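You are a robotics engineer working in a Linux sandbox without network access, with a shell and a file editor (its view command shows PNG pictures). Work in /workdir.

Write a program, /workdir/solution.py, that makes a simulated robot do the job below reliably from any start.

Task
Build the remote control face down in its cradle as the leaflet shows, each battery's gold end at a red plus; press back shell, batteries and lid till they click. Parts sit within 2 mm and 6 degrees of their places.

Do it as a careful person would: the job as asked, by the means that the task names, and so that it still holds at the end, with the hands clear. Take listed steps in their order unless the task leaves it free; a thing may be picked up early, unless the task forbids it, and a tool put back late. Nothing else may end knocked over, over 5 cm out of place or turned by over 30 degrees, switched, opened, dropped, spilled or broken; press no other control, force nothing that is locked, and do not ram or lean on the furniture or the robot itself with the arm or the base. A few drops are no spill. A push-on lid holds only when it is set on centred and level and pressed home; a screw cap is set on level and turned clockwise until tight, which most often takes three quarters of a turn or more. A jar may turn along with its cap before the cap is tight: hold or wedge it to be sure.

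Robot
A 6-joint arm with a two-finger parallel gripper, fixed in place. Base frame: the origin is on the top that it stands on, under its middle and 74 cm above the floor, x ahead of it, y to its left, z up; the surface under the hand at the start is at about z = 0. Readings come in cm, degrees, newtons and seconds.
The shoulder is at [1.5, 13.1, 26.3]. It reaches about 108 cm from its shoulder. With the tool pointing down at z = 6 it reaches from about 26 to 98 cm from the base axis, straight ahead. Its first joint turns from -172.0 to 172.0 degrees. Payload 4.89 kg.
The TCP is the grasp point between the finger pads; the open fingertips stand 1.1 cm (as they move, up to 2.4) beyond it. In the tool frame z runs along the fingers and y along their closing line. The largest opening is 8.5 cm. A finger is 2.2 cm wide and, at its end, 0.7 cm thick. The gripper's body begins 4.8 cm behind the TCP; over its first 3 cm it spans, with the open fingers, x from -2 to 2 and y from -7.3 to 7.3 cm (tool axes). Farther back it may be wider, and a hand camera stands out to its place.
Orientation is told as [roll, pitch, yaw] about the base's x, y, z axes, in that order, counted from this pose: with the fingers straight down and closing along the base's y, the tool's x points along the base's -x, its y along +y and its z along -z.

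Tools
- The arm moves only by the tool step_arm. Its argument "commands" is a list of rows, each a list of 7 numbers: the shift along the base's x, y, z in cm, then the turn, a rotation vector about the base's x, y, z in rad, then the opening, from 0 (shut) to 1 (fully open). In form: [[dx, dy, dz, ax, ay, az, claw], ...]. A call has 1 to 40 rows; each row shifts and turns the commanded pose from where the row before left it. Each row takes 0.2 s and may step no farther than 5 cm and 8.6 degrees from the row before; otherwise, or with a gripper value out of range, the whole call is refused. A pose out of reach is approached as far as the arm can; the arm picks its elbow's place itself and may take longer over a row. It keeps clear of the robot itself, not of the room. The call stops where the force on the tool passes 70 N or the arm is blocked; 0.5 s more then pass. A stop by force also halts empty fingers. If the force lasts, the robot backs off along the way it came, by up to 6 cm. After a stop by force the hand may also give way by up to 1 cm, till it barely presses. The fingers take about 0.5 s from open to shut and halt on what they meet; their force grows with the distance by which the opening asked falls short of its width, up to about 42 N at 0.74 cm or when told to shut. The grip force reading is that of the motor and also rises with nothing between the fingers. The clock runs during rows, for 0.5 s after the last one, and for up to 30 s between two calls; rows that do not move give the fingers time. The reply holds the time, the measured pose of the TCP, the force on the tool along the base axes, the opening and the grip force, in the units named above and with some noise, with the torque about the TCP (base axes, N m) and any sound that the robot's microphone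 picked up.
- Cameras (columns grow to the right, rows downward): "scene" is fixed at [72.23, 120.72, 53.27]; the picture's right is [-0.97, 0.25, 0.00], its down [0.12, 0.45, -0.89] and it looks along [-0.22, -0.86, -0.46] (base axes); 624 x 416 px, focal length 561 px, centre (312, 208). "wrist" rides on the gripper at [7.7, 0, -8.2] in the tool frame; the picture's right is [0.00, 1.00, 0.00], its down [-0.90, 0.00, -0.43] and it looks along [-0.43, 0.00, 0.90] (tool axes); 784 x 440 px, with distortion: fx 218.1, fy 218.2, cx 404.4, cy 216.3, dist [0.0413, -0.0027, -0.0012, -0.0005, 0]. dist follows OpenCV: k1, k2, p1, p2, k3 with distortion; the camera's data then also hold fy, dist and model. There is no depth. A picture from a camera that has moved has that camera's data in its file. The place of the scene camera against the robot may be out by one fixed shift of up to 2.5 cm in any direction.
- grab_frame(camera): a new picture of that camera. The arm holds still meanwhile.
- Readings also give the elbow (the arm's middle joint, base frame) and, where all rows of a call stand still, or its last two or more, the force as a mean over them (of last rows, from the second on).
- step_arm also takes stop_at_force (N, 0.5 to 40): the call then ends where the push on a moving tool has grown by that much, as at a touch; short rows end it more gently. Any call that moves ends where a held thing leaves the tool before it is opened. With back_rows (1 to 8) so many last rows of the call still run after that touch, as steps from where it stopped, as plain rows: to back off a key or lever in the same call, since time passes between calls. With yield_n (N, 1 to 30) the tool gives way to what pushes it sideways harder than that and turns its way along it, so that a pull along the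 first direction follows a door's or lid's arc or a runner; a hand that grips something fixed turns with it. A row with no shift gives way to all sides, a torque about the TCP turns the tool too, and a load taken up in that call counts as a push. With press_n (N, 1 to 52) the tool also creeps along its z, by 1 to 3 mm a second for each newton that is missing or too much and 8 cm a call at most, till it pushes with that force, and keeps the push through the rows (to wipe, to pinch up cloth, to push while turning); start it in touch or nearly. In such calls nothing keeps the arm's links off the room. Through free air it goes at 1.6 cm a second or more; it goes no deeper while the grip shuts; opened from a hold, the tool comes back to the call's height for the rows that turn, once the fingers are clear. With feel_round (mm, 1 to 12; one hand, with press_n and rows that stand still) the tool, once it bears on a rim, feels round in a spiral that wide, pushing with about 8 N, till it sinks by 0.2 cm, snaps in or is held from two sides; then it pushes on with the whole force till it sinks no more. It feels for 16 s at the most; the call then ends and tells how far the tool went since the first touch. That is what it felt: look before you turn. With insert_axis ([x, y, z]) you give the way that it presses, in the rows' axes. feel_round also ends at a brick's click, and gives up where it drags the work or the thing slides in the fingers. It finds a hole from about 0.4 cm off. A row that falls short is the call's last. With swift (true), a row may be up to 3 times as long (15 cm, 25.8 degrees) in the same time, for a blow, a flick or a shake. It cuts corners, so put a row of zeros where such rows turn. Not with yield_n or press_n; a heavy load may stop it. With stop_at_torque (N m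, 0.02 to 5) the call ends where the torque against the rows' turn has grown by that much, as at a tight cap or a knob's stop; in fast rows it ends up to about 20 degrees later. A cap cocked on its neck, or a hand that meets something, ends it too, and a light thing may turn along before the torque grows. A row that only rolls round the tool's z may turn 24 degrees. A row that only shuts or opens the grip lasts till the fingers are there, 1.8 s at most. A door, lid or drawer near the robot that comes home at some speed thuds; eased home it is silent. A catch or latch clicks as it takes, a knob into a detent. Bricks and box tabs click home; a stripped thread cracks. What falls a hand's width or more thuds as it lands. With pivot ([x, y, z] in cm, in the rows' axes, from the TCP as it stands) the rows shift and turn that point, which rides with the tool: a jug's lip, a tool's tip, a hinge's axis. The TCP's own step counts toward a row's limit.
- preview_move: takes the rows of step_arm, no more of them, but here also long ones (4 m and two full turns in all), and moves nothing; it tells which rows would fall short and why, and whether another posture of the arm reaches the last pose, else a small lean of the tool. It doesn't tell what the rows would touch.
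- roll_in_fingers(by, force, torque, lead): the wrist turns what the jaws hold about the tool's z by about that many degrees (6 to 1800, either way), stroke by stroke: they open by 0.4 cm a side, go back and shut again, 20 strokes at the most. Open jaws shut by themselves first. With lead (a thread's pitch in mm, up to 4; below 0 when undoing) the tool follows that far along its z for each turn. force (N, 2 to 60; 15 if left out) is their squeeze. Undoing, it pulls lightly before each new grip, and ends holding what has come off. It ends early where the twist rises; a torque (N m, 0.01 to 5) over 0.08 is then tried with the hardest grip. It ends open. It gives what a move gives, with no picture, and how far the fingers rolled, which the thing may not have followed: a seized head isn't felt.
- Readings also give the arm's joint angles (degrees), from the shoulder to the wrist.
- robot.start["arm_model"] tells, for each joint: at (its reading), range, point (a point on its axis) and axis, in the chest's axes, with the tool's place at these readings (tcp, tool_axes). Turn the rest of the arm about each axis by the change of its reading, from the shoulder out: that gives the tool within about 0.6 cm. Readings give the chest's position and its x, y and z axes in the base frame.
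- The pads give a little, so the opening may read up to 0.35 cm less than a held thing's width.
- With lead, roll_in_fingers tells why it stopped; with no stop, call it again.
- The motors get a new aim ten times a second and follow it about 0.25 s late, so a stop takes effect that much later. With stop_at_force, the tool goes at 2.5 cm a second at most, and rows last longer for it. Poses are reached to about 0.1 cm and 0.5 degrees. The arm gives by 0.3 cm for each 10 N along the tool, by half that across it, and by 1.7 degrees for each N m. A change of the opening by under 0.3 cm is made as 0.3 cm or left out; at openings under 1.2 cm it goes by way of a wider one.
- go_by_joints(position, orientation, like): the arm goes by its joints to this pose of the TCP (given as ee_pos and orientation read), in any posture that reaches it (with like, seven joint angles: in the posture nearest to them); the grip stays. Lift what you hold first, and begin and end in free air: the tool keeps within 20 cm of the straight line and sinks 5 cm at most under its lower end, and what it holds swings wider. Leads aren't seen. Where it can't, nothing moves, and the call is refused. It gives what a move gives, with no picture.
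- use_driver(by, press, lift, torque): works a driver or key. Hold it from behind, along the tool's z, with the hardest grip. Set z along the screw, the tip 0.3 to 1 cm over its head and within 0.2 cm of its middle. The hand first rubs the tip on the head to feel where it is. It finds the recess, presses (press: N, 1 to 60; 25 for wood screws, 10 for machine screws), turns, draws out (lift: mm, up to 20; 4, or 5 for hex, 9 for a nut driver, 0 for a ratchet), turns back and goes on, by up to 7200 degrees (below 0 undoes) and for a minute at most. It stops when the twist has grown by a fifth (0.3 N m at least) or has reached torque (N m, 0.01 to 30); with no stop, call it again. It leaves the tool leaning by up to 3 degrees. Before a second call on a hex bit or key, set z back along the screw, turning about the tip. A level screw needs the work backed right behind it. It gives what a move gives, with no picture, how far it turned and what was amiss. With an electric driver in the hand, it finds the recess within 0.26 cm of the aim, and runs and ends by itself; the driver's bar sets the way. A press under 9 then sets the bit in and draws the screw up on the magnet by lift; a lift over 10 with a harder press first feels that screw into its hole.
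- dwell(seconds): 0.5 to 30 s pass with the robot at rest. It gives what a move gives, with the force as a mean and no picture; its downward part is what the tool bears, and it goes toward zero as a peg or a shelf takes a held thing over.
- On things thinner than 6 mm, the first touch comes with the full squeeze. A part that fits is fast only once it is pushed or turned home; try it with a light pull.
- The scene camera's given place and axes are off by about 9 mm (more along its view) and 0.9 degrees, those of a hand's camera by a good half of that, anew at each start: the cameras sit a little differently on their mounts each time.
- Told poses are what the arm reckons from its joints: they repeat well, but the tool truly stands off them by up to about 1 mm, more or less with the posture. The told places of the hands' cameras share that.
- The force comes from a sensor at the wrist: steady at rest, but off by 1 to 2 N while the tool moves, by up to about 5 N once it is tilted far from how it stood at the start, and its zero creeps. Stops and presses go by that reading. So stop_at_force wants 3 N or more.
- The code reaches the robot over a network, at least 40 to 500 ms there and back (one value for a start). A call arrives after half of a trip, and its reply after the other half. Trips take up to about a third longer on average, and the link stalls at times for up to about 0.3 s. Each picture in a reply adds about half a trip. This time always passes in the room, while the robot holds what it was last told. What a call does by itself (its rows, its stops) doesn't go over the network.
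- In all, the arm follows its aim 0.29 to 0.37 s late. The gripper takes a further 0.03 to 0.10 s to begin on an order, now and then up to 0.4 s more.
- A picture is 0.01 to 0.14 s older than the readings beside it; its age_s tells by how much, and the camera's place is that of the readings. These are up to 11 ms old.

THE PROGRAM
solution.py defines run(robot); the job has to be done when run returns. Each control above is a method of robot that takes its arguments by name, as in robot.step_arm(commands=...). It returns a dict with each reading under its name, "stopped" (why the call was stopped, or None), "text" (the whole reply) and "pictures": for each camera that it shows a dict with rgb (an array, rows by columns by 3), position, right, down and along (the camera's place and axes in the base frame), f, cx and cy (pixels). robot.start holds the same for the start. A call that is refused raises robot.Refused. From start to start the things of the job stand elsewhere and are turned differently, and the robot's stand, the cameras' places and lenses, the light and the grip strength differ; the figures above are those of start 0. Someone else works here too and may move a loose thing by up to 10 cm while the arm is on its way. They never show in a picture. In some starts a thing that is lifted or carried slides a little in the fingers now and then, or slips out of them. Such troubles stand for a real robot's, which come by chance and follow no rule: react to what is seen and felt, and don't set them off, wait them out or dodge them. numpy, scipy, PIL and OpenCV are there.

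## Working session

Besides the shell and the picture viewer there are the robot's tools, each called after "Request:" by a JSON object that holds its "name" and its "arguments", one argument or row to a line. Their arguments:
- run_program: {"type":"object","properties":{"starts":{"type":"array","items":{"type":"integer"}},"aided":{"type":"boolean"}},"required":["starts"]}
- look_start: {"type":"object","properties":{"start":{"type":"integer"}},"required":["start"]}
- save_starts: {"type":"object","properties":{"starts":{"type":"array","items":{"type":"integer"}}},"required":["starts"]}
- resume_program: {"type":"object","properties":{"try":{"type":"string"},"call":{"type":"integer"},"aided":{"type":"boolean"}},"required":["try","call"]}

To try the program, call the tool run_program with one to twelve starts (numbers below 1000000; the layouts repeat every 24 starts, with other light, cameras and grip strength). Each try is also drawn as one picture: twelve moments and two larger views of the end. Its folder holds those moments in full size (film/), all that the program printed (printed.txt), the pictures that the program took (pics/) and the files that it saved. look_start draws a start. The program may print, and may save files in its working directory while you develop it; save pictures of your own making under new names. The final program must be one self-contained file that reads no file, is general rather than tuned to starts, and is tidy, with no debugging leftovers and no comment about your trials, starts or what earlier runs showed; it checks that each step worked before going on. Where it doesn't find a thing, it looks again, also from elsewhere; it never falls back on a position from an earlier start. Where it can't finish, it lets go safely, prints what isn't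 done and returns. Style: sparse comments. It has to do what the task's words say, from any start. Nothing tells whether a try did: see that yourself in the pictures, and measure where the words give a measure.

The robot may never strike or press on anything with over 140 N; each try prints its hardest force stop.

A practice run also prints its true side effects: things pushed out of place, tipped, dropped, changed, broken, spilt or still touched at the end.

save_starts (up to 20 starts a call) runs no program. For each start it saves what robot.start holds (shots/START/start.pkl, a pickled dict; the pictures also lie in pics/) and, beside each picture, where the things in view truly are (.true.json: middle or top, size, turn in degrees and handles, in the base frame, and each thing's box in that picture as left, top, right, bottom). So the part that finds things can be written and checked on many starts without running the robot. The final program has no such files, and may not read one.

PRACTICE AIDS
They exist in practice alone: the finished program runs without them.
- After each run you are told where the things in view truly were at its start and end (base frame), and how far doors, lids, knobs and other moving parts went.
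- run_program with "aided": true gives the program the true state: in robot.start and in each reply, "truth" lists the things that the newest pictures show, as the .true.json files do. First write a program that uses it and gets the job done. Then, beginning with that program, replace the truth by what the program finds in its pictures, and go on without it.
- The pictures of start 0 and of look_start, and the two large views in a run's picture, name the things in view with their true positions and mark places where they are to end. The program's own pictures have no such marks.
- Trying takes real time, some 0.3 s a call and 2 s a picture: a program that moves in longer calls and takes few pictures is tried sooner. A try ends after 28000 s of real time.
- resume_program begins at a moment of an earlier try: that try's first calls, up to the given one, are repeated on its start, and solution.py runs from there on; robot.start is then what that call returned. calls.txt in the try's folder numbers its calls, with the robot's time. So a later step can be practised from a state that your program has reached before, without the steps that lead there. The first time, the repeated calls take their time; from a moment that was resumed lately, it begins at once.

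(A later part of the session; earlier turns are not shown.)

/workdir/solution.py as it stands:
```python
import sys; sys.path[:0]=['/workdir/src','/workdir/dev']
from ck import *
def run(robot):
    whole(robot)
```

```bash
cd /workdir && ls && wc -l src/*.py && df -h . | tail -1
```

```text
dev
pics
runs
shots
solution.py
src
start0
tmp
    68 src/a_base.py
   107 src/b_shape.py
   104 src/c_parts.py
   188 src/d_fit.py
    23 src/dev_log.py
   163 src/e_arm.py
   114 src/f_world.py
   177 src/g_find.py
    66 src/h_station.py
   138 src/i_survey.py
   114 src/j_grips.py
   227 src/k_hands.py
   255 src/k_plan.py
   300 src/l_job.py
  2044 total
/dev/vda        252G   46G   36G  57% /
```

```bash
cd /workdir && cat src/l_job.py
```

```text
from k_hands import *  # dev


# ---------------------------------------------------------------- the job

class Step:
    """A part, what it goes into and its seat there. rim: the height at which it may first meet something;
    floor: the least height for the fingertips; tops: points on it, with the tool's yaw, to feel or press it at;
    proud: how far it stands out till it is clicked home."""

    def __init__(self, name, into, seat, rim, floor, *tops, proud=0.0):
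        self.name, self.into, self.seat, self.rim, self.floor, self.proud = name, into, seat, rim, floor, proud
        self.tops = [downward(*top) for top in tops]


CASE_STEPS = (
    Step('front shell', 'cradle', flat(0, 0, 1.6), 2.17, 0, (-1.5, -5.5, 0.2, 90), (1.5, -5.5, 0.2, 90), (0, 5.5, 0.2, 90)),
    Step('display frame', 'front shell', flat(0, 5.0, 0.2), 0.66, 0.33, (0, 0, 0.12, 90)),
    Step('display', 'front shell', flat(0, 5.0, 0.3), 0.6, 0.63, (0, 0, 0.33, 90)),
    Step('rocker', 'front shell', flat(-PITCH[0], 0.963, -0.26), 0.46, 0.68, (0.3, 0, 0.87, 90)),
    Step('power key', 'front shell', flat(PITCH[0], 1.941, -0.26), 0.46, 0.68, (-0.3, -0.3, 0.87, 90)),
    Step('key mat', 'front shell', flat(0, -0.014, -0.26), 0.46, 0.68, (0.3, -1, 0.87, 90)),
    Step('infrared window', 'front shell', flat(0, 7.69, 0.2), 0.94, 0.9, (0, 0.3, 1.2, 0)),
    Step('circuit board', 'front shell', flat(0, 1.725, 0.65), 1.25, 1.19, (0, -5.0, 0.17, 0), (0, 3.5, 0.17, 0)),
    Step('back shell', 'front shell', flat(0, 0, 0.58), 1.35, 0, (0, 0, 1.65, 90), proud=0.12))
WINDOW_STEP = CASE_STEPS[6]
HIDES = {'circuit board': CASE_STEPS[2:7], 'back shell': CASE_STEPS[7:8]}
LID_STEP = Step('battery lid', 'back shell', flat(0, BAY, 1.45), 1.6, 1.74, (0, 0, 0.2, 90), proud=0.12)


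def battery_step(name, side, plus):
    """side: which half of the bay; plus: the end of that half that has the red plus."""
    return Step(name, 'back shell', flat(0.71 * side, BAY, 0.87, 90 - 90 * plus), 2.1, 1.76,
                (-0.3 * side * plus, 0, 0.53, 90), proud=0.42)


class Builder(Hands):
    def __init__(self, robot):
        super().__init__(robot)
        self.unsure = False

    def base(self, step):
        return self.cradle if step.into == 'cradle' else self.parts[step.into].pose

    def seat(self, step):
        return self.base(step) @ step.seat

    def lower(self, step):
        """Lowers the held part towards its seat as far as the fingers may go; tells whether it got there."""
        def tool_at(z):
            return self.base(step) @ raised(step.seat, z - step.seat[2, 3]) @ inv(self.hold)

        rest = step.seat[2, 3] + step.proud
        self.carry(tool_at(step.rim + 1.8))
        self.check_hold(around(self.scene(), self.seat(step)[:3, 3], 6))
        tips = tip_height(step.seat @ inv(self.hold), self.width)
        end = max(step.seat[2, 3] + step.floor - tips, rest - 0.1)
        self.settle(tool_at(max(step.rim + 0.15, end + 0.03)))
        if end < step.rim:
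            self.creep(raised(self.tool, tool_at(end)[2, 3] - self.tool[2, 3]), 4)
        high = self.tool[2, 3] - tool_at(max(end, rest))[2, 3]
        if high > 0.2: log('!stuck', high)  # dev
        return end >= step.rim or high < 0.2

    def put(self, step):
        """Sets the held part in; tells whether it went down freely."""
        part = self.held
        freely = any(self.lower(step) for _ in range(3 if part.shape is BOARD else 1))
        if not freely:
            self.follow([self.aim] * 2, rest=0, press_n=8, feel_round=3)
            log(self.reply.get('the tool went since the first touch'), str(self.reply['stopped'])[:40])  # dev
            self.aim = self.tool
        log('put', inv(self.seat(step)) @ self.tool @ self.hold, self.reply['ft_force'])  # dev
        self.let_go()
        return freely

    def sighted(self, step, rise):
        """The likeness and pose of the part, taken to lie level at so much above its seat."""
        part, seat = self.parts[step.name], raised(self.seat(step), rise)
        part.pose, self.opening = seat, FULL
        over = raised(pose(seat[:3, 3], downward(0, 0, 0, swing_and_yaw(self.aim)[1])[:3, :3]), 5.5)
        views = self.look_over(over, ((-3, 3.5), (-3, -3.5), (-7, 0)))
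        P = refine(part.shape, seat, views, self.near(part), zooms_for(part), LEVEL)
        score = likeness(part.shape, P, views, [])
        log('sighted', score, inv(seat) @ P)  # dev
        snap(views[-1], [(part.shape, P)])  # dev
        return score, P

    def touch(self, T, opening=0.0):
        """Brings the fingertips down on the point of a pose; gives how much higher than that they meet something."""
        return self.come_down(min((backed(T @ flat(0, 0, 0, a), tip_of(opening)) for a in (0, 180)),
                                  key=lambda P: self.awkward(P, opening) + gap(P, self.aim)[1] / 90), opening)

    def height(self, T):
        height = self.touch(T)
        self.back_off()
        return height

    def press_home(self, step, leeway):
        """Presses harder and harder till the part clicks; tells whether it is home."""
        top = self.seat(step) @ step.tops[0]
        if self.touch(top) < step.proud + 0.12 + leeway:
            for force in (32, 44, 52):
                if not self.clicked:
                    self.follow([self.aim] * 4, rest=0, press_n=force)
                    log('press', force, tip_height(self.tool, 0) - top[2, 3], self.reply['ft_force'])  # dev
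        sunk = self.tool[2, 3] < backed(top, tip_of(0))[2, 3] + 0.05
        self.back_off()
        return self.clicked and sunk or abs(self.height(top)) < (0.15 + leeway if self.clicked else 0.04)

    def coax(self, step, radius):
        """Drags a part that sits a little off into its seat under a light press, and rubs it round there."""
        part, seat = self.parts[step.name], self.seat(step)
        here = flat(*part.pose[:2, 3], seat[2, 3], yaw_of(part.pose))
        self.touch(raised(here @ step.tops[0], step.proud + 0.3))
        goal = seat @ inv(here) @ self.aim
        ring = [pose((x, y, 0)) @ goal for x, y in disc(radius, n=12)]
        self.follow(self.line(self.aim, goal, 0.08) + ring + ring[:4] + [goal], press_n=4)
        log('!coax', inv(seat) @ here, self.tool[2, 3] - goal[2, 3])  # dev
        self.aim = self.tool
        self.back_off()

    def at_seat(self, step):
        """Whether the part lies in or on its seat, roughly."""
        part, seat = self.parts[step.name], self.seat(step)
        for spin in (0, 180) if part.twofold else (0,):
            P = spun(part.shape, part.pose, spin)
            far, askew = gap(P, seat)
            if far < 1.2 and askew < 30:
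                part.pose = P
                return True
        return False

    def is_placed(self, step, P, leeway):
        seat = self.seat(step)
        play = 0.45 if self.parts[step.name].shape in (FRONT, BATTERY) else 0.17 + leeway
        return np.linalg.norm((P - seat)[:2, 3]) < play and gap(P, seat)[1] < 4.5

    def is_down(self, step, P, leeway):
        """Feels whether a part that is seen at P is down in its seat; what has to click is pressed home."""
        part = self.parts[step.name]
        if part.shape is FRONT:
            heights = [self.height(P @ top) for top in step.tops]
            return np.ptp(heights) < 0.09 + leeway and abs(np.mean(heights)) < 0.33 + leeway
        if step.proud:
            return self.press_home(step, leeway)
        heights = [self.height(self.seat(step) @ top) for top in step.tops]
        if min(heights) < -0.3:
            raise Trouble(f'the {part.name} is not in its seat')
        return np.abs(heights).max() < 0.075 + leeway

    def secure(self, step, felt):
        """Checks that the part sits in its seat and helps it in; tells whether that came about.
        felt: its height is known to be right, so that a clear sight of it will do."""
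        part = self.parts[step.name]
        for k, radius in enumerate((0.15, 0.25, 0.3, None)):
            score, P = self.sighted(step, step.proud * (not self.clicked))
            if score > 0.12 and self.is_placed(step, P, 0.02 * k):
                if felt and k == 0 and score > 0.48 or self.is_down(step, P, 0.02 * k):
                    part.pose = P if part.shape is FRONT else self.seat(step)
                    return True
            part.pose = P
            seen = self.find(part, [part.middle]) or score > 0.12
            if not (seen and radius and self.at_seat(step)):
                return False
            self.coax(step, radius)

    def confirm(self, step, felt=False):
        """Marks the part as built in if it is; the board counts only if it has not pushed the window out."""
        part = self.parts[step.name]
        part.seated = False
        part.seated = self.secure(step, felt) and (part.shape is not BOARD or self.confirm(WINDOW_STEP, True))
        return part.seated

    def gauge(self):
        """Sets the camera right against the seated front shell, whose height is felt."""
        front = self.parts['front shell']
        rise = self.touch(front.pose @ downward(0, -5.5, 0.2, 90), 2.5)
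        self.back_off()
        self.opening, views = FULL, []
        for yaw in (0, 180):
            for x, y, z in ((0, 2, 4.2), (0, -4, 7), (6, -3, 6), (7, 4, 4.2), (-2, 6, 5.5)):
                T = front.pose @ flat(0, y, 0, yaw) @ downward(x, 0, z, 0)
                if self.room(T) > 1:
                    self.travel(T)
                    views.append(self.look())
        old = self.eye.fix.copy()  # dev
        front.pose, = calibrate(self.eye, [(FRONT, raised(front.pose, rise))], views, self.fixtures,
                                (0.3, 0.6, 1.2, 1.2), doubt=1e-4)
        log('gauge', len(views), rise, twist_of(inv(old) @ self.eye.fix) * (1, 1, 1, 57.3, 57.3, 57.3), inv(self.cradle) @ front.pose)  # dev
        self.cradle, *self.trays = [refine(s, flat(*T[:2, 3], 0, yaw_of(T)), self.close_views, (), (0.4, 0.8), LEVEL)
                                    for s, T in self.fixtures]

    def orient(self, part, grip, spin):
        """Settles which face of the infrared window is the outer one, from views along it."""
        over = raised(spun(WINDOW, part.pose, spin) @ grip.pose, 3.2)
        views = self.look_over(over, ((0, 0), (-3, 0), (2, 0)))
        T, clear = outward(part.pose, views + part.views, self.near(part))
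        log('outward', T, clear)  # dev
        part.pose = spun(WINDOW, part.pose, 180 * (gap(T, part.pose)[1] > 90))

    def attempt(self, step):
        part = self.parts[step.name]
        if self.clear_round(part, 0):
            return
        plan = self.choose(part, self.seat(step), part.twofold)
        if plan and part.shape is WINDOW:
            if self.at_seat(step):
                part.pose = spun(WINDOW, part.pose, 180)
            else:
                self.orient(part, *plan[:2])
            plan = self.choose(part, self.seat(step), False)
        if not plan:
            self.free(part)
            return
        grip, spin, wide = plan
        part.pose, self.clicked = spun(part.shape, part.pose, spin), False
        self.take(part, grip, wide)
        self.confirm(step, self.put(step) and part.shape is BOARD)

    def get_clear(self):
        """Sets down what is held and lifts the hand."""
        if self.held:
            with suppress(Trouble):
                self.put_back()
        if self.held:
            self.let_go()
        self.rise_to(HIGH + 0.5)

    def on_the_work(self, part):
        front = self.parts['front shell']
        return front.seated and (np.abs(apply(inv(front.pose), part.middle)[:2]) < (3.5, 9)).all()

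    def review(self, steps):
        """Checks that a stray part has not upset what was built in, before that is covered."""
        for step in steps:
            with suppress(*FAULTS):
                self.confirm(step)
            log('!review', step.name, self.parts[step.name].seated)  # dev
            if not self.parts[step.name].seated:
                self.fit_in(step)
        self.unsure = False

    def fit_in(self, step):
        checkpoint(self, step.name)  # dev
        part, hidden, troubled = self.parts[step.name], HIDES.get(step.name, ()), False
        self.clicked = False
        for k in range(20):
            self.locate(part)
            astray = self.on_the_work(part)
            self.unsure |= astray
            if hidden and self.unsure and not astray:
                self.review(hidden)
                continue
            in_the_way = astray and not self.clicked and any(k % 4 == 3 or not self.parts[s.name].seated for s in hidden)
            try:
                if not (in_the_way and self.shift(part)):
                    (self.confirm if troubled and self.at_seat(step) else self.attempt)(step)
                troubled = False
            except FAULTS as trouble:
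                log('!TROUBLE', trouble)  # dev
                self.get_clear()
                troubled = True
            if part.seated:
                return
        raise Trouble(f'the {part.name} does not go in')

    def battery_steps(self):
        """Reads which end of each half of the bay has the red plus. The half nearer to the batteries comes first."""
        back, sides = self.parts['back shell'].pose, SIDES[::-1]
        view = self.look_at(apply(back, (0, BAY, 0.36)), yaw_of(back) + 90, 1, 0, 14)
        marks = apply(back, [[(0.71 * side, BAY + 1.45 * end, 0.36) for end in SIDES] for side in sides])
        green = tints(view.sample(*view.project(marks), 1.0)[0])[..., 2]
        log('plus', green)  # dev
        return [battery_step(f'{n} battery', side, SIDES[k]) for n, side, k in zip(('first', 'second'), sides, green.argmin(1))]

    def build(self):
        self.find_station()
        self.take_stock()
        self.fit_in(CASE_STEPS[0])
        self.gauge()
        for step in CASE_STEPS[1:]:
            self.fit_in(step)
        for step in (*self.battery_steps(), LID_STEP):
            self.fit_in(step)


def run(robot):
    builder = Builder(robot)
    builder = BUILDER[0] if BUILDER else builder  # dev
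    try:
        builder.build()
        print('The remote control is built.')
    except FAULTS as trouble:
        left = [name for name, part in builder.parts.items() if not part.seated and part.shape is not FILTER]
        log('!STOPPED', trouble)  # dev
        print(f'Stopped: {trouble}. Not built in: {", ".join(left)}.')
    with suppress(*FAULTS):
        builder.get_clear()
        builder.move(raised(builder.aim, 10))
```

```bash
cd /workdir && cat dev/peek.py && sed -n 425,480p runs/079_start163/calls.txt | cut -c1-220 && cat dev/L
```

```text
import numpy as np
def run(robot):
    r=robot.start; print('at',r.get('ee_pos'),r.get('ft_force'),r.get('width'))
    out=robot.grab_frame(camera='wrist'); T={t['name']:t for t in out['truth']}
    T.update({t['name']:t for t in robot.grab_frame(camera='scene')['truth']})
    print(' | '.join('%s %s t%s'%(t['name'].split()[-1],t['centre'],t['tilt']) for t in T.values() if t['name'] in('front shell','key mat','circuit board','infrared window','display')))
425 676.2 s grab_frame
426 677.5 s step_arm
427 677.5 s grab_frame
428 679.3 s step_arm
429 679.3 s grab_frame
430 680.6 s step_arm
431 680.7 s grab_frame
432 682.0 s step_arm
433 682.0 s grab_frame
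434 684.6 s step_arm
435 684.6 s grab_frame
436 686.5 s step_arm
437 686.6 s grab_frame
438 688.5 s step_arm
439 688.5 s grab_frame
440 702.7 s step_arm
441 702.7 s grab_frame
442 704.0 s step_arm
443 704.1 s grab_frame
444 705.4 s step_arm
445 705.4 s grab_frame
446 706.5 s step_arm
447 706.6 s grab_frame
448 708.4 s step_arm
449 710.1 s step_arm
450 711.7 s step_arm
451 713.0 s step_arm
452 714.0 s step_arm
453 718.9 s step_arm
454 719.0 s grab_frame
455 720.6 s step_arm
456 722.0 s step_arm
457 724.3 s step_arm
458 726.1 s step_arm
459 727.5 s step_arm
460 728.6 s step_arm
461 729.9 s step_arm
462 732.1 s step_arm
463 732.1 s grab_frame
464 733.4 s step_arm
465 733.5 s grab_frame
466 734.8 s step_arm
467 734.8 s grab_frame
468 737.4 s step_arm
469 738.9 s step_arm
470 741.2 s step_arm
471 742.7 s step_arm
472 744.1 s step_arm
473 745.6 s step_arm
474 747.0 s step_arm
475 749.4 s step_arm
476 750.8 s step_arm
477 753.0 s step_arm
478 753.1 s grab_frame
479 755.0 s step_arm
480 755.0 s grab_frame
#!/bin/bash
# L [pattern] : compact log of the last (matching) run
cat $(ls -d /workdir/runs/*$1* | tail -1)/log.txt | tr '\n' '~' | sed 's/~  snap/ #/g' | tr '~' '\n'
```

```bash
cd /workdir && cat src/k_hands.py src/e_arm.py
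```

```text
from k_plan import *  # dev


# ---------------------------------------------------------------- taking and moving parts

class Hands(Planner):
    def follow(self, poses, rest=1, **options):
        arrived = super().follow(poses, rest, **options)
        if self.held and 'left the tool' in str(self.reply['stopped']):
            stop = np.argmin([sum(gap(T, self.tool) * np.array([1, 0.1])) for T in poses])
            self.lose(poses[max(stop - 2, 0)])
        return arrived

    def fallen(self, part, P, doubt):
        """Notes that a part has come down from a pose, and is to be looked for within doubt of there."""
        middle = apply(P, part.shape.middle)
        ground = Relief(self.scene(part), middle, 2).under(middle, 1.0)
        part.pose, part.doubt = raised(P, ground + 0.3 - middle[2]), doubt

    def lose(self, T):
        part, self.held, self.load = self.held, None, np.zeros((0, 4))
        log('lost', T @ self.hold)  # dev
        self.fallen(part, T @ self.hold, 5.0)
        raise Trouble(f'the {part.name} has slipped out')

    def carry(self, goal):
        """Takes the load to a pose, low over what lies on the way."""
        path = [self.aim] + self.line(self.aim, goal, 2.0)
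        relief = self.landscape(path[len(path) // 2][:3, 3], len(path) + 20)
        lacks = np.array([0.9 - self.lowest(T, relief) for T in path])
        steps = np.abs(np.subtract.outer(*[np.arange(len(path))] * 2))
        rises = np.maximum(lacks - np.maximum(steps - 2, 0), 0).max(1)
        stops = [raised(T, rise) for T, rise in zip(path, rises)] + [goal]
        if not (self.passable(stops, self.aim, goal) and self.move(*stops, pace=2.5)):
            log('!travel', min(map(self.room, stops)))  # dev
            self.travel(goal)

    def rise_to(self, height):
        self.move(raised(self.aim, max(height - self.lowest(self.aim), 0.5)), pace=1.5)

    def settle(self, goal, within=0.025, tries=12):
        """Goes to a pose as exactly as it can: each axis sticks by up to 0.1, anew after each excursion."""
        self.move(goal, pace=1.0, rest=2)
        for k in range(tries):
            if self.reply['stopped']:
                raise Trouble('the arm has met something')
            off = goal[:3, 3] - self.tool[:3, 3]
            wrong = np.abs(off) > np.array([1, 1, 2]) * within * (1 + k / tries)
            if not wrong.any():
                break
            target = pose(np.where(wrong, goal[:3, 3], self.aim[:3, 3]), goal[:3, :3])
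            away = wrong * (np.abs(off) < 0.07) * np.r_[np.sign(off[:2]), 1] * (0.13 + 0.025 * (k % 4))
            self.follow([pose(away) @ target] * 2 * int(away.any()) + [target])

    def creep(self, goal, force, pace=0.15):
        """Goes on by the way that is left to a pose, till the force grows; tells whether it got there."""
        way = goal[:3, 3] - self.tool[:3, 3]
        n = int(np.linalg.norm(way) / pace) + 1
        return self.follow([pose(way * k / n) @ self.aim for k in range(1, n + 1)], stop_at_force=force)

    def level_with(self, goal):
        for k in range(5):
            off = goal[2, 3] - self.tool[2, 3]
            if abs(off) < 0.035:
                break
            target = raised(self.aim, off)
            self.follow([raised(target, 0.14 + 0.03 * k)] * 2 + [target])

    def come_down(self, T, opening=0.0):
        """Lowers the tool to a pose till it meets something; gives how much higher than the pose that is."""
        self.opening = opening
        self.travel(raised(T, 3))
        self.move(raised(T, 0.9), pace=1.5, rest=2)
        self.creep(raised(T, -0.5), 3, 0.12)
        log('touch', self.tool[2, 3] - T[2, 3])  # dev
        return self.tool[2, 3] - T[2, 3]

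    def back_off(self):
        self.move(raised(self.aim, 3.5), pace=1.5)
        self.aim = self.tool

    def look_over(self, over, offsets):
        """Views with the tool turned as it is to work, so that the arm's own errors drop out."""
        relief = self.landscape(over[:3, 3])
        stops = [raised(over @ pose((x, y, 0)), 0.8 * bool(x or y)) for x, y in offsets]
        stops = [T for T in stops if self.room(T) > 0.5] or [over]
        rise = max(0, *(0.7 - self.lowest(T, relief) for T in self.through(stops[0], *stops, pace=1.0)))
        self.travel(raised(stops[0], rise))
        views = [self.look()]
        for T in stops[1:]:
            self.move(raised(T, rise))
            views.append(self.look())
        return views

    def reach_for(self, part, grip, wide):
        """Brings the open fingers round the part, after a last look at it."""
        over, level = backed(part.pose @ grip.pose, 3.2), is_level(part.pose)
        self.opening = wide
        part.misses.append(part.pose @ grip.pose)
        views = self.look_over(over, ((0, 4), (0, -4), (-3, 0), (0, 0)))
        P = refine(part.shape, part.pose, views + part.views * (not level), self.near(part), zooms_for(part),
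                   LEVEL if level else (1, 1, 1, 1, 1, 1))
        score = likeness(part.shape, P, views[-2:], self.scene(part))
        log('take', part.name, score, P, *gap(P, part.pose))  # dev
        if score < 0.4 * part.score or gap(P, part.pose)[0] > 0.4:
            raise Trouble(f'the {part.name} has moved')
        part.pose = upright(part.shape, P)
        goal = part.pose @ grip.pose
        if self.room(goal) < 0.2:
            raise Trouble(f'there is no room to grip the {part.name} this way')
        self.settle(backed(goal, 1.0), 0.05, 3)
        if grip.ground is not None and (level or grip.rough):
            tips = tip_height(goal, grip.width) - grip.ground
            touched = not self.creep(backed(goal, (tip_height(goal, wide) - tips + 0.3) / goal[2, 2]), 3, 0.12)
            rise = tip_height(self.tool, self.width) - tips
            log('ground', rise)  # dev
            if touched and abs(rise) < 0.25:
                part.pose, goal = raised(part.pose, rise), raised(goal, rise)
        else:
            self.creep(goal, 6, 0.25)
        if self.tool[2, 3] > goal[2, 3] + 0.25:
            raise Trouble(f'the fingers do not get round the {part.name}')
        self.level_with(goal)
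        log('at grip', (inv(goal) @ self.tool)[:3, 3], self.reply['stopped'])  # dev
        if DEBUG: snap(self.look(), [(part.shape, part.pose)])  # dev

    def take(self, part, grip, wide):
        """Grips the part and lifts it."""
        self.reach_for(part, grip, wide)
        for opening in np.arange(grip.width - 0.27, 0, -0.35)[:4 if grip.rough else 1]:
            self.grip(opening)
            log('gripped', self.width, grip.width, self.reply['grip_force'], self.reply['ft_force'])  # dev
            if self.reply['grip_force'] > 2.5:
                break
        if self.reply['grip_force'] < 2.5 or self.width < 0.15 or not grip.rough and abs(self.width - grip.width) > 0.17:
            self.grip(wide)
            self.move(backed(self.aim, 1.5), pace=1.0)
            raise Trouble(f'the {part.name} is not held')
        self.held, self.hold, self.origin = part, inv(self.tool) @ part.pose, self.tool
        self.hold[1, 3] -= (self.hold @ grip.pose)[1, 3]
        self.load = np.c_[apply(self.hold, part.shape.points(2.0)), np.zeros(len(part.shape.points(2.0)))]
        self.move(raised(self.aim, 1.0), pace=0.5, rest=0)
        self.rise_to(2.1)
        if self.reply['grip_force'] < 1:
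            self.lose(self.origin)
        part.misses.pop()

    def check_hold(self, others=()):
        """Sees whether the part still sits in the fingers as it was taken, and measures it anew where it has slid."""
        part, view = self.held, self.look()
        if self.reply['grip_force'] < 1.5:
            self.lose(self.tool)
        axes, zooms = np.abs(self.hold[:3, :3].T), zooms_for(part)
        taken = view.tool @ self.hold
        P = refine(part.shape, taken, [view], others, zooms, np.r_[axes @ (0.15, 0.1, 1e-4), axes @ (1e-4, 1e-4, 0.05)])
        shift = (inv(view.tool) @ P - self.hold)[:3, 3]
        log('hold', likeness(part.shape, P, [view], []), twist_of(inv(view.tool) @ P @ inv(self.hold))[3:] * 57.3, shift, self.width, self.reply['grip_force'])  # dev
        snap(view, [(part.shape, P)])  # dev
        if abs(shift[0]) > 0.13:
            P = refine(part.shape, taken @ pose(self.hold[2, :3] * shift[0]), [view], others, zooms,
                       np.r_[axes @ (0.01, 1e-4, 1), axes @ (1e-4, 0.2, 1e-4)])
            log('!SLID', likeness(part.shape, P, [view], []), twist_of(inv(view.tool) @ P @ inv(self.hold))[3:] * 57.3, (inv(view.tool) @ P - self.hold)[:3, 3])  # dev
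            snap(view, [(part.shape, P)])  # dev
            self.hold = inv(view.tool) @ P
            if gap(P, taken)[1] > 6:
                raise Trouble(f'the {part.name} has turned in the fingers')
        elif part.shape is BOARD and gap(P, taken)[1] > 0.7:  # it can swivel about its round buzzer
            self.hold = inv(view.tool) @ P

    def let_go(self):
        part, width = self.held, self.width
        part.pose, self.held = self.tool @ self.hold, None
        if part.shape is not LID:  # a narrow gap guides the others, but a thin plate rattles in it
            self.grip(self.opening + 0.34)
        self.grip(width + 0.5)
        self.load = np.zeros((0, 4))
        self.move(backed(self.aim, 0.8), pace=0.4, rest=0)
        self.move(backed(self.aim, 2.7), pace=2)

    def set_down(self, goal):
        self.carry(raised(goal, 2.2))
        self.move(raised(goal, 0.9), pace=1.5)
        self.creep(goal, 4)
        self.let_go()

    def put_back(self):
        """Returns the held part to where it was taken, however it now hangs."""
        part = self.held
        bottoms = [apply(T, part.shape.a)[:, 2].min() for T in (part.pose, self.origin @ self.hold)]
        self.set_down(raised(self.origin, max(bottoms[0] - bottoms[1], 0)))
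        part.doubt = 4.0

    def drag(self, part, T, way):
        """Draws the part along under a light press of the fingertips."""
        part.misses.append(T)
        self.come_down(T)
        self.follow([self.aim] * 3 + self.line(self.aim, pose(way) @ self.aim, 0.3), press_n=4, insert_axis=[0, 0, -1])
        log('dragged', self.tool[:3, 3] - T[:3, 3], self.reply['stopped'], self.reply['ft_force'])  # dev
        part.pose = pose(np.r_[(self.tool - T)[:2, 3], 0]) @ part.pose
        self.aim = self.tool
        self.back_off()

    def shift(self, part):
        """Moves a part to a free spot, as upright as can be; tells whether there was a way to."""
        plan = self.choose_shift(part)
        if plan:
            self.take(part, *plan[:2])
            self.set_down(plan[2])
            self.fallen(part, part.pose, 4.0)
            part.shifts += 1
            self.rise_to(HIGH)
        return bool(plan)

    def clear_round(self, part, margin):
        """Moves a loose part that is in the way of another; tells whether there was one."""
        return any(self.find(other, [other.middle]) and other in self.neighbours(part, margin)
                   and not self.neighbours(other, 0) and self.shift(other) for other in self.neighbours(part, margin))

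    def free(self, part):
        """Brings a part that cannot be taken as it lies to where it can."""
        if len(part.misses) % 4 < 3 and self.shift(part) or self.clear_round(part, 1.5):
            return
        drag = self.choose_drag(part)
        if drag:
            self.drag(part, *drag)
        elif not self.shift(part):
            raise Trouble(f'there is no way to grip the {part.name}')
from d_fit import *  # dev


# ---------------------------------------------------------------- the arm

DOWN = np.diag([-1.0, 1.0, -1.0])
MOUNT = pose((7.7, 0, -8.115), turn('y', -25.47) @ turn('z', 90))
FULL, HALF_TIP = 8.5, 1.08


class Trouble(Exception):
    """A step did not work out."""


FAULTS = Trouble, cv2.error, np.linalg.LinAlgError


def tip_of(width):
    """How far the fingertips stand beyond the TCP at an opening."""
    return np.sqrt(5.7 ** 2 - (width / 2 - 0.55) ** 2) - 3.21 - max(0.045 - width / 60, 0)


def tip_height(T, width):
    """The height of the fingertips' lowest corner."""
    return apply(T, [(k * HALF_TIP, 0, tip_of(width)) for k in SIDES])[:, 2].min()


def hand_shape(width, spare=0.0, cache={}):
    """Fingers and linkage in the tool's axes, grown by spare."""
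    key = round(width, 2), spare
    if key not in cache:
        s, tip, inner = Shape(), tip_of(width), max(width / 2 - spare, 0.001)

        def section(k, half, outer, near=inner):
            return rect(2 * (half + spare), outer + spare - near, 0, k * (near + outer + spare) / 2)

        for k in SIDES:
            s.prism(section(k, 1.1, width / 2 + 1.2), tip - 3.8, tip, 'black', top=section(k, 1.1, width / 2 + 0.68))
            s.prism(section(k, 1.9, width / 2 + 3.1), tip - 6.2, tip - 3.8, 'black',
                    top=section(k, 1.2, width / 2 + 1.5))
        cache[key] = s.box(4 + 2 * spare, width + 6.4 + 2 * spare, 0, 0, -9, tip - 6.2, 'black').done()
    return cache[key]


def swing_and_yaw(T):
    """A tool's pose as its lean from straight down (a rotation vector) and its turn about itself."""
    axis = np.cross(-UP, T[:3, 2])
    swing = axis / max(np.linalg.norm(axis), 1e-9) * np.arccos(np.clip(-T[2, 2], -1, 1))
    return swing, yaw_of(Rotation.from_rotvec(-swing).as_matrix() @ T[:3, :3] @ DOWN)


def downward(x, y, z, yaw, lean=0.0):
    """The tool pointing down; lean raises the camera's side."""
    return pose((x, y, z), turn('z', yaw) @ DOWN @ turn('y', lean))


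def backed(T, by):
    return T @ pose((0, 0, -by))


def raised(T, by):
    return pose(UP * by) @ T


class Arm:
    def __init__(self, robot):
        self.robot, self.reply = robot, robot.start
        model = robot.start['arm_model']
        point, axis = np.array(model['point']), np.array(model['axis'])
        plain = point - np.outer(point @ axis[1], axis[1])
        self.shoulder = point[0] + robot.start['chest position']
        self.side = (point[6] - point[0]) @ axis[1]
        self.links = np.linalg.norm(plain[3] - plain[1]), np.linalg.norm(plain[4] - plain[3])
        self.wrist = np.linalg.norm(plain[6, :2] - plain[5, :2]), point[5, 2] - model['tcp'][2]
        self.bias, self.clicked = np.zeros(3), False
        self.aim, self.opening = self.tool, self.width
        self.eye = Eye(robot.start['pictures']['wrist'])

    @property
    def tool(self):
        return pose(self.reply['ee_pos'] + self.bias, turn('xyz', self.reply['orientation']) @ DOWN)

    @property
    def width(self):
        return self.reply['width']

    def posture(self, T):
        """For a pose: the last joint's angle, the wrist's points, and by how much it lies within reach."""
        centre = T[:3, 3] - self.wrist[1] * T[:3, 2]
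        x, y, _ = centre - self.shoulder
        first = np.arctan2(y, x) - np.arcsin(self.side / max(np.hypot(x, y), abs(self.side)))
        left = np.array([-np.sin(first), np.cos(first), 0])
        inward = unit(np.cross(left, T[:3, 2]))
        bend = centre + self.wrist[0] * inward
        end = bend - self.side * left
        last = np.degrees(np.arctan2(-inward @ T[:3, 1], inward @ T[:3, 0]))
        arm = end - self.shoulder
        above = max(arm[2], 0)
        within = min(np.hypot(x, y) - 24, np.hypot(*T[:2, 3]) - 26, (171 - abs(last)) / 5,
                     np.linalg.norm((*arm[:2], above)) - 15.3 - 2.5 * (T[:3, 2] @ left) ** 2 - 0.17 * above,
                     sum(self.links) - 0.8 - np.linalg.norm(arm))
        return last, np.array([centre, bend, end, end - 2.5 * left]), within

    def line(self, A, B, pace=4.5):
        """Poses from A to B, over which the last joint turns evenly."""
        swings, lasts = [swing_and_yaw(T)[0] for T in (A, B)], [self.posture(T)[0] for T in (A, B)]

        def at(t):
            T = pose(A[:3, 3] + t * (B - A)[:3, 3], Rotation.from_rotvec(np.dot((1 - t, t), swings)).as_matrix() @ DOWN)
            return T @ flat(0, 0, 0, np.dot((1 - t, t), lasts) - self.posture(T)[0])

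        n = int(max(np.linalg.norm((B - A)[:3, 3]) / pace, np.ptp(lasts) / 20)) + 1
        for _ in range(3):
            poses = [at(t) for t in np.arange(1, n) / n] + [B]
            step = max(gap(P, Q)[1] for P, Q in zip([A] + poses, poses))
            if step < 8.4:
                break
            n = min(int(n * step / 8) + 1, n + 60)
        return poses

    def through(self, *stops, pace=4.5):
        return [T for A, B in zip(stops, stops[1:]) for T in self.line(A, B, pace)]

    def rows(self, poses):
        return [[float(v) for v in (*(B[:3, 3] - A[:3, 3]), *Rotation.from_matrix(B[:3, :3] @ A[:3, :3].T).as_rotvec(),
                                    np.clip(self.opening / FULL, 0, 1))]
                for A, B in zip([self.aim] + poses, poses)]

    def follow(self, poses, rest=1, **options):
        """Runs through the poses; tells whether the tool arrived unhindered."""
        rows = self.rows(poses + poses[-1:] * rest)
        for i in range(0, len(rows), 40):
            try:
                self.reply = self.robot.step_arm(commands=rows[i:i + 40], **options)
            except self.robot.Refused as refusal:
                raise Trouble(f'a move was refused ({refusal})') from refusal
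            self.clicked |= any(sound in str(self.reply.get('heard')) for sound in ('snap', 'click'))
            if 'heard' in self.reply: log('heard', self.reply['heard'])  # dev
            self.aim = poses[min(i + 39, len(poses) - 1)]
            short = 'short' in self.reply['text'] or gap(self.aim, self.tool)[0] > 2.5
            if self.reply['stopped'] or short:
                self.aim = self.tool
                return False
        if rest and np.linalg.norm(self.reply['ft_force']) < 4:
            self.aim = nudged(self.aim, 0.5 * twist_of(inv(self.aim) @ self.tool))
        return True

    def move(self, *goals, pace=4.5, **options):
        return self.follow(self.through(self.aim, *goals, pace=pace), **options)

    def grip(self, opening):
        self.opening = opening
        self.follow([self.aim] * 3, rest=0)
        return self.width

    def look(self):
        picture = self.robot.grab_frame(camera='wrist')['pictures']['wrist']
        view = View(self.eye, picture)
        view.tool, view.width = view.told @ inv(MOUNT), self.width
        view.hand = [(hand_shape(self.width, 0.15), view.tool)]
        change = 0.5 * (view.tool[:3, 3] - self.tool[:3, 3])
        self.bias = self.bias + change
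        return view
```

```bash
cd /workdir && cp dev/peek.py solution.py && dev/L 079_start163 | sed -n '/circuit board/,/battery/p' | cut -c1-200 | head -60
```

```text
inspect circuit board .85 (46.18 2.39 1.57 y-137.1 t0.5) # 24
take circuit board .71 (46.17 2.40 1.56 y-137.0 t0.0) .02 .03
at grip [-.05 .00 .03] None
gripped 1.20 1.18 18.40 [.70 .70 .80]
hold .39 [.00 .00 .04] [.02 .00 .00] 1.20 19.30 # 25
put (-.02 .02 .07 y-.1 t0.2) [.20 -.20 .60]
sighted .76 (-.03 .02 .00 y-.2 t0.0) # 26
sighted .59 (.03 -.03 .00 y-.4 t0.0) # 27
== checkpoint back_shell call 433
inspect back shell .86 (83.23 27.84 .05 y-139.1 t0.5) # 28
take back shell .88 (83.22 27.84 .03 y-139.1 t0.1) .01 .02
at grip [.04 .02 -.02] None
gripped 5.48 5.48 16.80 [.50 -.20 1.20]
hold .63 [.00 .01 .05] [.03 .01 .00] 5.48 17.60 # 29
put (-.02 .03 .20 y0.2 t0.3) [.50 .60 1.90]
sighted .78 (.01 .01 .00 y0.2 t0.0) # 30
touch .15
heard snap
press 32 .07 [-8.20 -.70 29.90]
touch .15
inspect back shell .70 (52.39 12.76 2.32 y-135.0 t1.3) # 31
touch -.28
!coax (-.02 .05 .00 y0.0 t0.0) -.01
sighted .74 (.03 .02 .00 y0.0 t0.0) # 32
touch .13
touch .12
plus [[.00 -.40] [-.33 -.03]]
== checkpoint first_battery call 503
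```

Request:
{"name": "resume_program", "arguments": {
  "try": "079_start163",
  "call": 467,
  "aided": true
}}

```text
start 163: the program ran to its end; ended at 735 s after 2 calls; force stops 0; side effects: none; picture: runs/080_start163/film.png
truly, at the start (base frame, cm): front shell middle [73.0, 42.6, 0.6], turned 128.0 degrees; display frame middle [70.6, 25.4, 1.7], turned -136.0 degrees; display middle [65.1, 30.5, 1.7], turned -131.0 degrees; key mat middle [42.9, 34.5, 0.4], turned 141.0 degrees; temperature rocker middle [49.3, 24.4, 0.7], turned -136.0 degrees; power key middle [60.7, 24.6, 1.2], turned 125.0 degrees; infrared window middle [38.4, 20.2, 0.6], turned -101.0 degrees; circuit board middle [46.1, 2.4, 2.1], turned -137.0 degrees; back shell middle [83.2, 27.9, 0.8], turned -139.0 degrees; black battery middle [30.5, -7.4, 0.5], turned -138.0 degrees; black battery middle [27.3, 15.0, 0.5], turned -173.0 degrees; battery lid middle [40.9, -6.7, 1.7], turned -135.0 degrees
truly, at the end (base frame, cm): front shell middle [52.3, 12.8, 2.2], turned -135.0 degrees; back shell middle [52.3, 12.8, 3.1], turned -135.0 degrees; black battery middle [30.5, -7.4, 0.5], turned -138.0 degrees; black battery middle [27.3, 15.0, 0.5], turned -173.0 degrees; battery lid middle [40.9, -6.7, 1.7], turned -135.0 degrees; parts board middle [40.4, 0.9, 0.8], turned -135.0 degrees; parts board middle [63.0, 25.3, 0.8], turned -133.0 degrees; remote control leaflet middle [64.7, -14.7, 13.3], turned -126.0 degrees; clogged filter middle [25.7, -12.3, 0.8], turned -45.0 degrees
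at [57.3, 7.92, 8.54] [0.5, -0.6, 0.2] 8.52
shell [52.3, 12.8, 2.2] t0 | display [55.8, 9.3, 2.1] t0 | mat [52.3, 12.8, 1.8] t0 | window [57.7, 7.4, 2.4] t0 | board [53.5, 11.6, 2.7] t0
```

Request:
{"name": "resume_program", "arguments": {
  "try": "079_start163",
  "call": 470,
  "aided": true
}}

```text
start 163: the program ran to its end; ended at 741 s after 2 calls; force stops 0; side effects: rc back is still touched; picture: runs/081_start163/film.png
truly, at the start (base frame, cm): front shell middle [73.0, 42.6, 0.6], turned 128.0 degrees; display frame middle [70.6, 25.4, 1.7], turned -136.0 degrees; display middle [65.1, 30.5, 1.7], turned -131.0 degrees; key mat middle [42.9, 34.5, 0.4], turned 141.0 degrees; temperature rocker middle [49.3, 24.4, 0.7], turned -136.0 degrees; power key middle [60.7, 24.6, 1.2], turned 125.0 degrees; infrared window middle [38.4, 20.2, 0.6], turned -101.0 degrees; circuit board middle [46.1, 2.4, 2.1], turned -137.0 degrees; back shell middle [83.2, 27.9, 0.8], turned -139.0 degrees; black battery middle [30.5, -7.4, 0.5], turned -138.0 degrees; black battery middle [27.3, 15.0, 0.5], turned -173.0 degrees; battery lid middle [40.9, -6.7, 1.7], turned -135.0 degrees
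truly, at the end (base frame, cm): front shell middle [52.3, 12.8, 2.2], turned -135.0 degrees; back shell middle [52.3, 12.8, 3.1], turned -135.0 degrees; black battery middle [30.5, -7.4, 0.5], turned -138.0 degrees; black battery middle [27.3, 15.0, 0.5], turned -173.0 degrees; battery lid middle [40.9, -6.7, 1.7], turned -135.0 degrees; parts board middle [63.0, 25.3, 0.8], turned -133.0 degrees; parts board middle [40.4, 0.9, 0.8], turned -135.0 degrees; remote control leaflet middle [64.7, -14.7, 13.3], turned -126.0 degrees; clogged filter middle [25.7, -12.3, 0.8], turned -45.0 degrees
at [52.28, 12.81, 6.32] [0.2, -0.2, 1.1] 0.0
shell [52.3, 12.8, 2.2] t0
```

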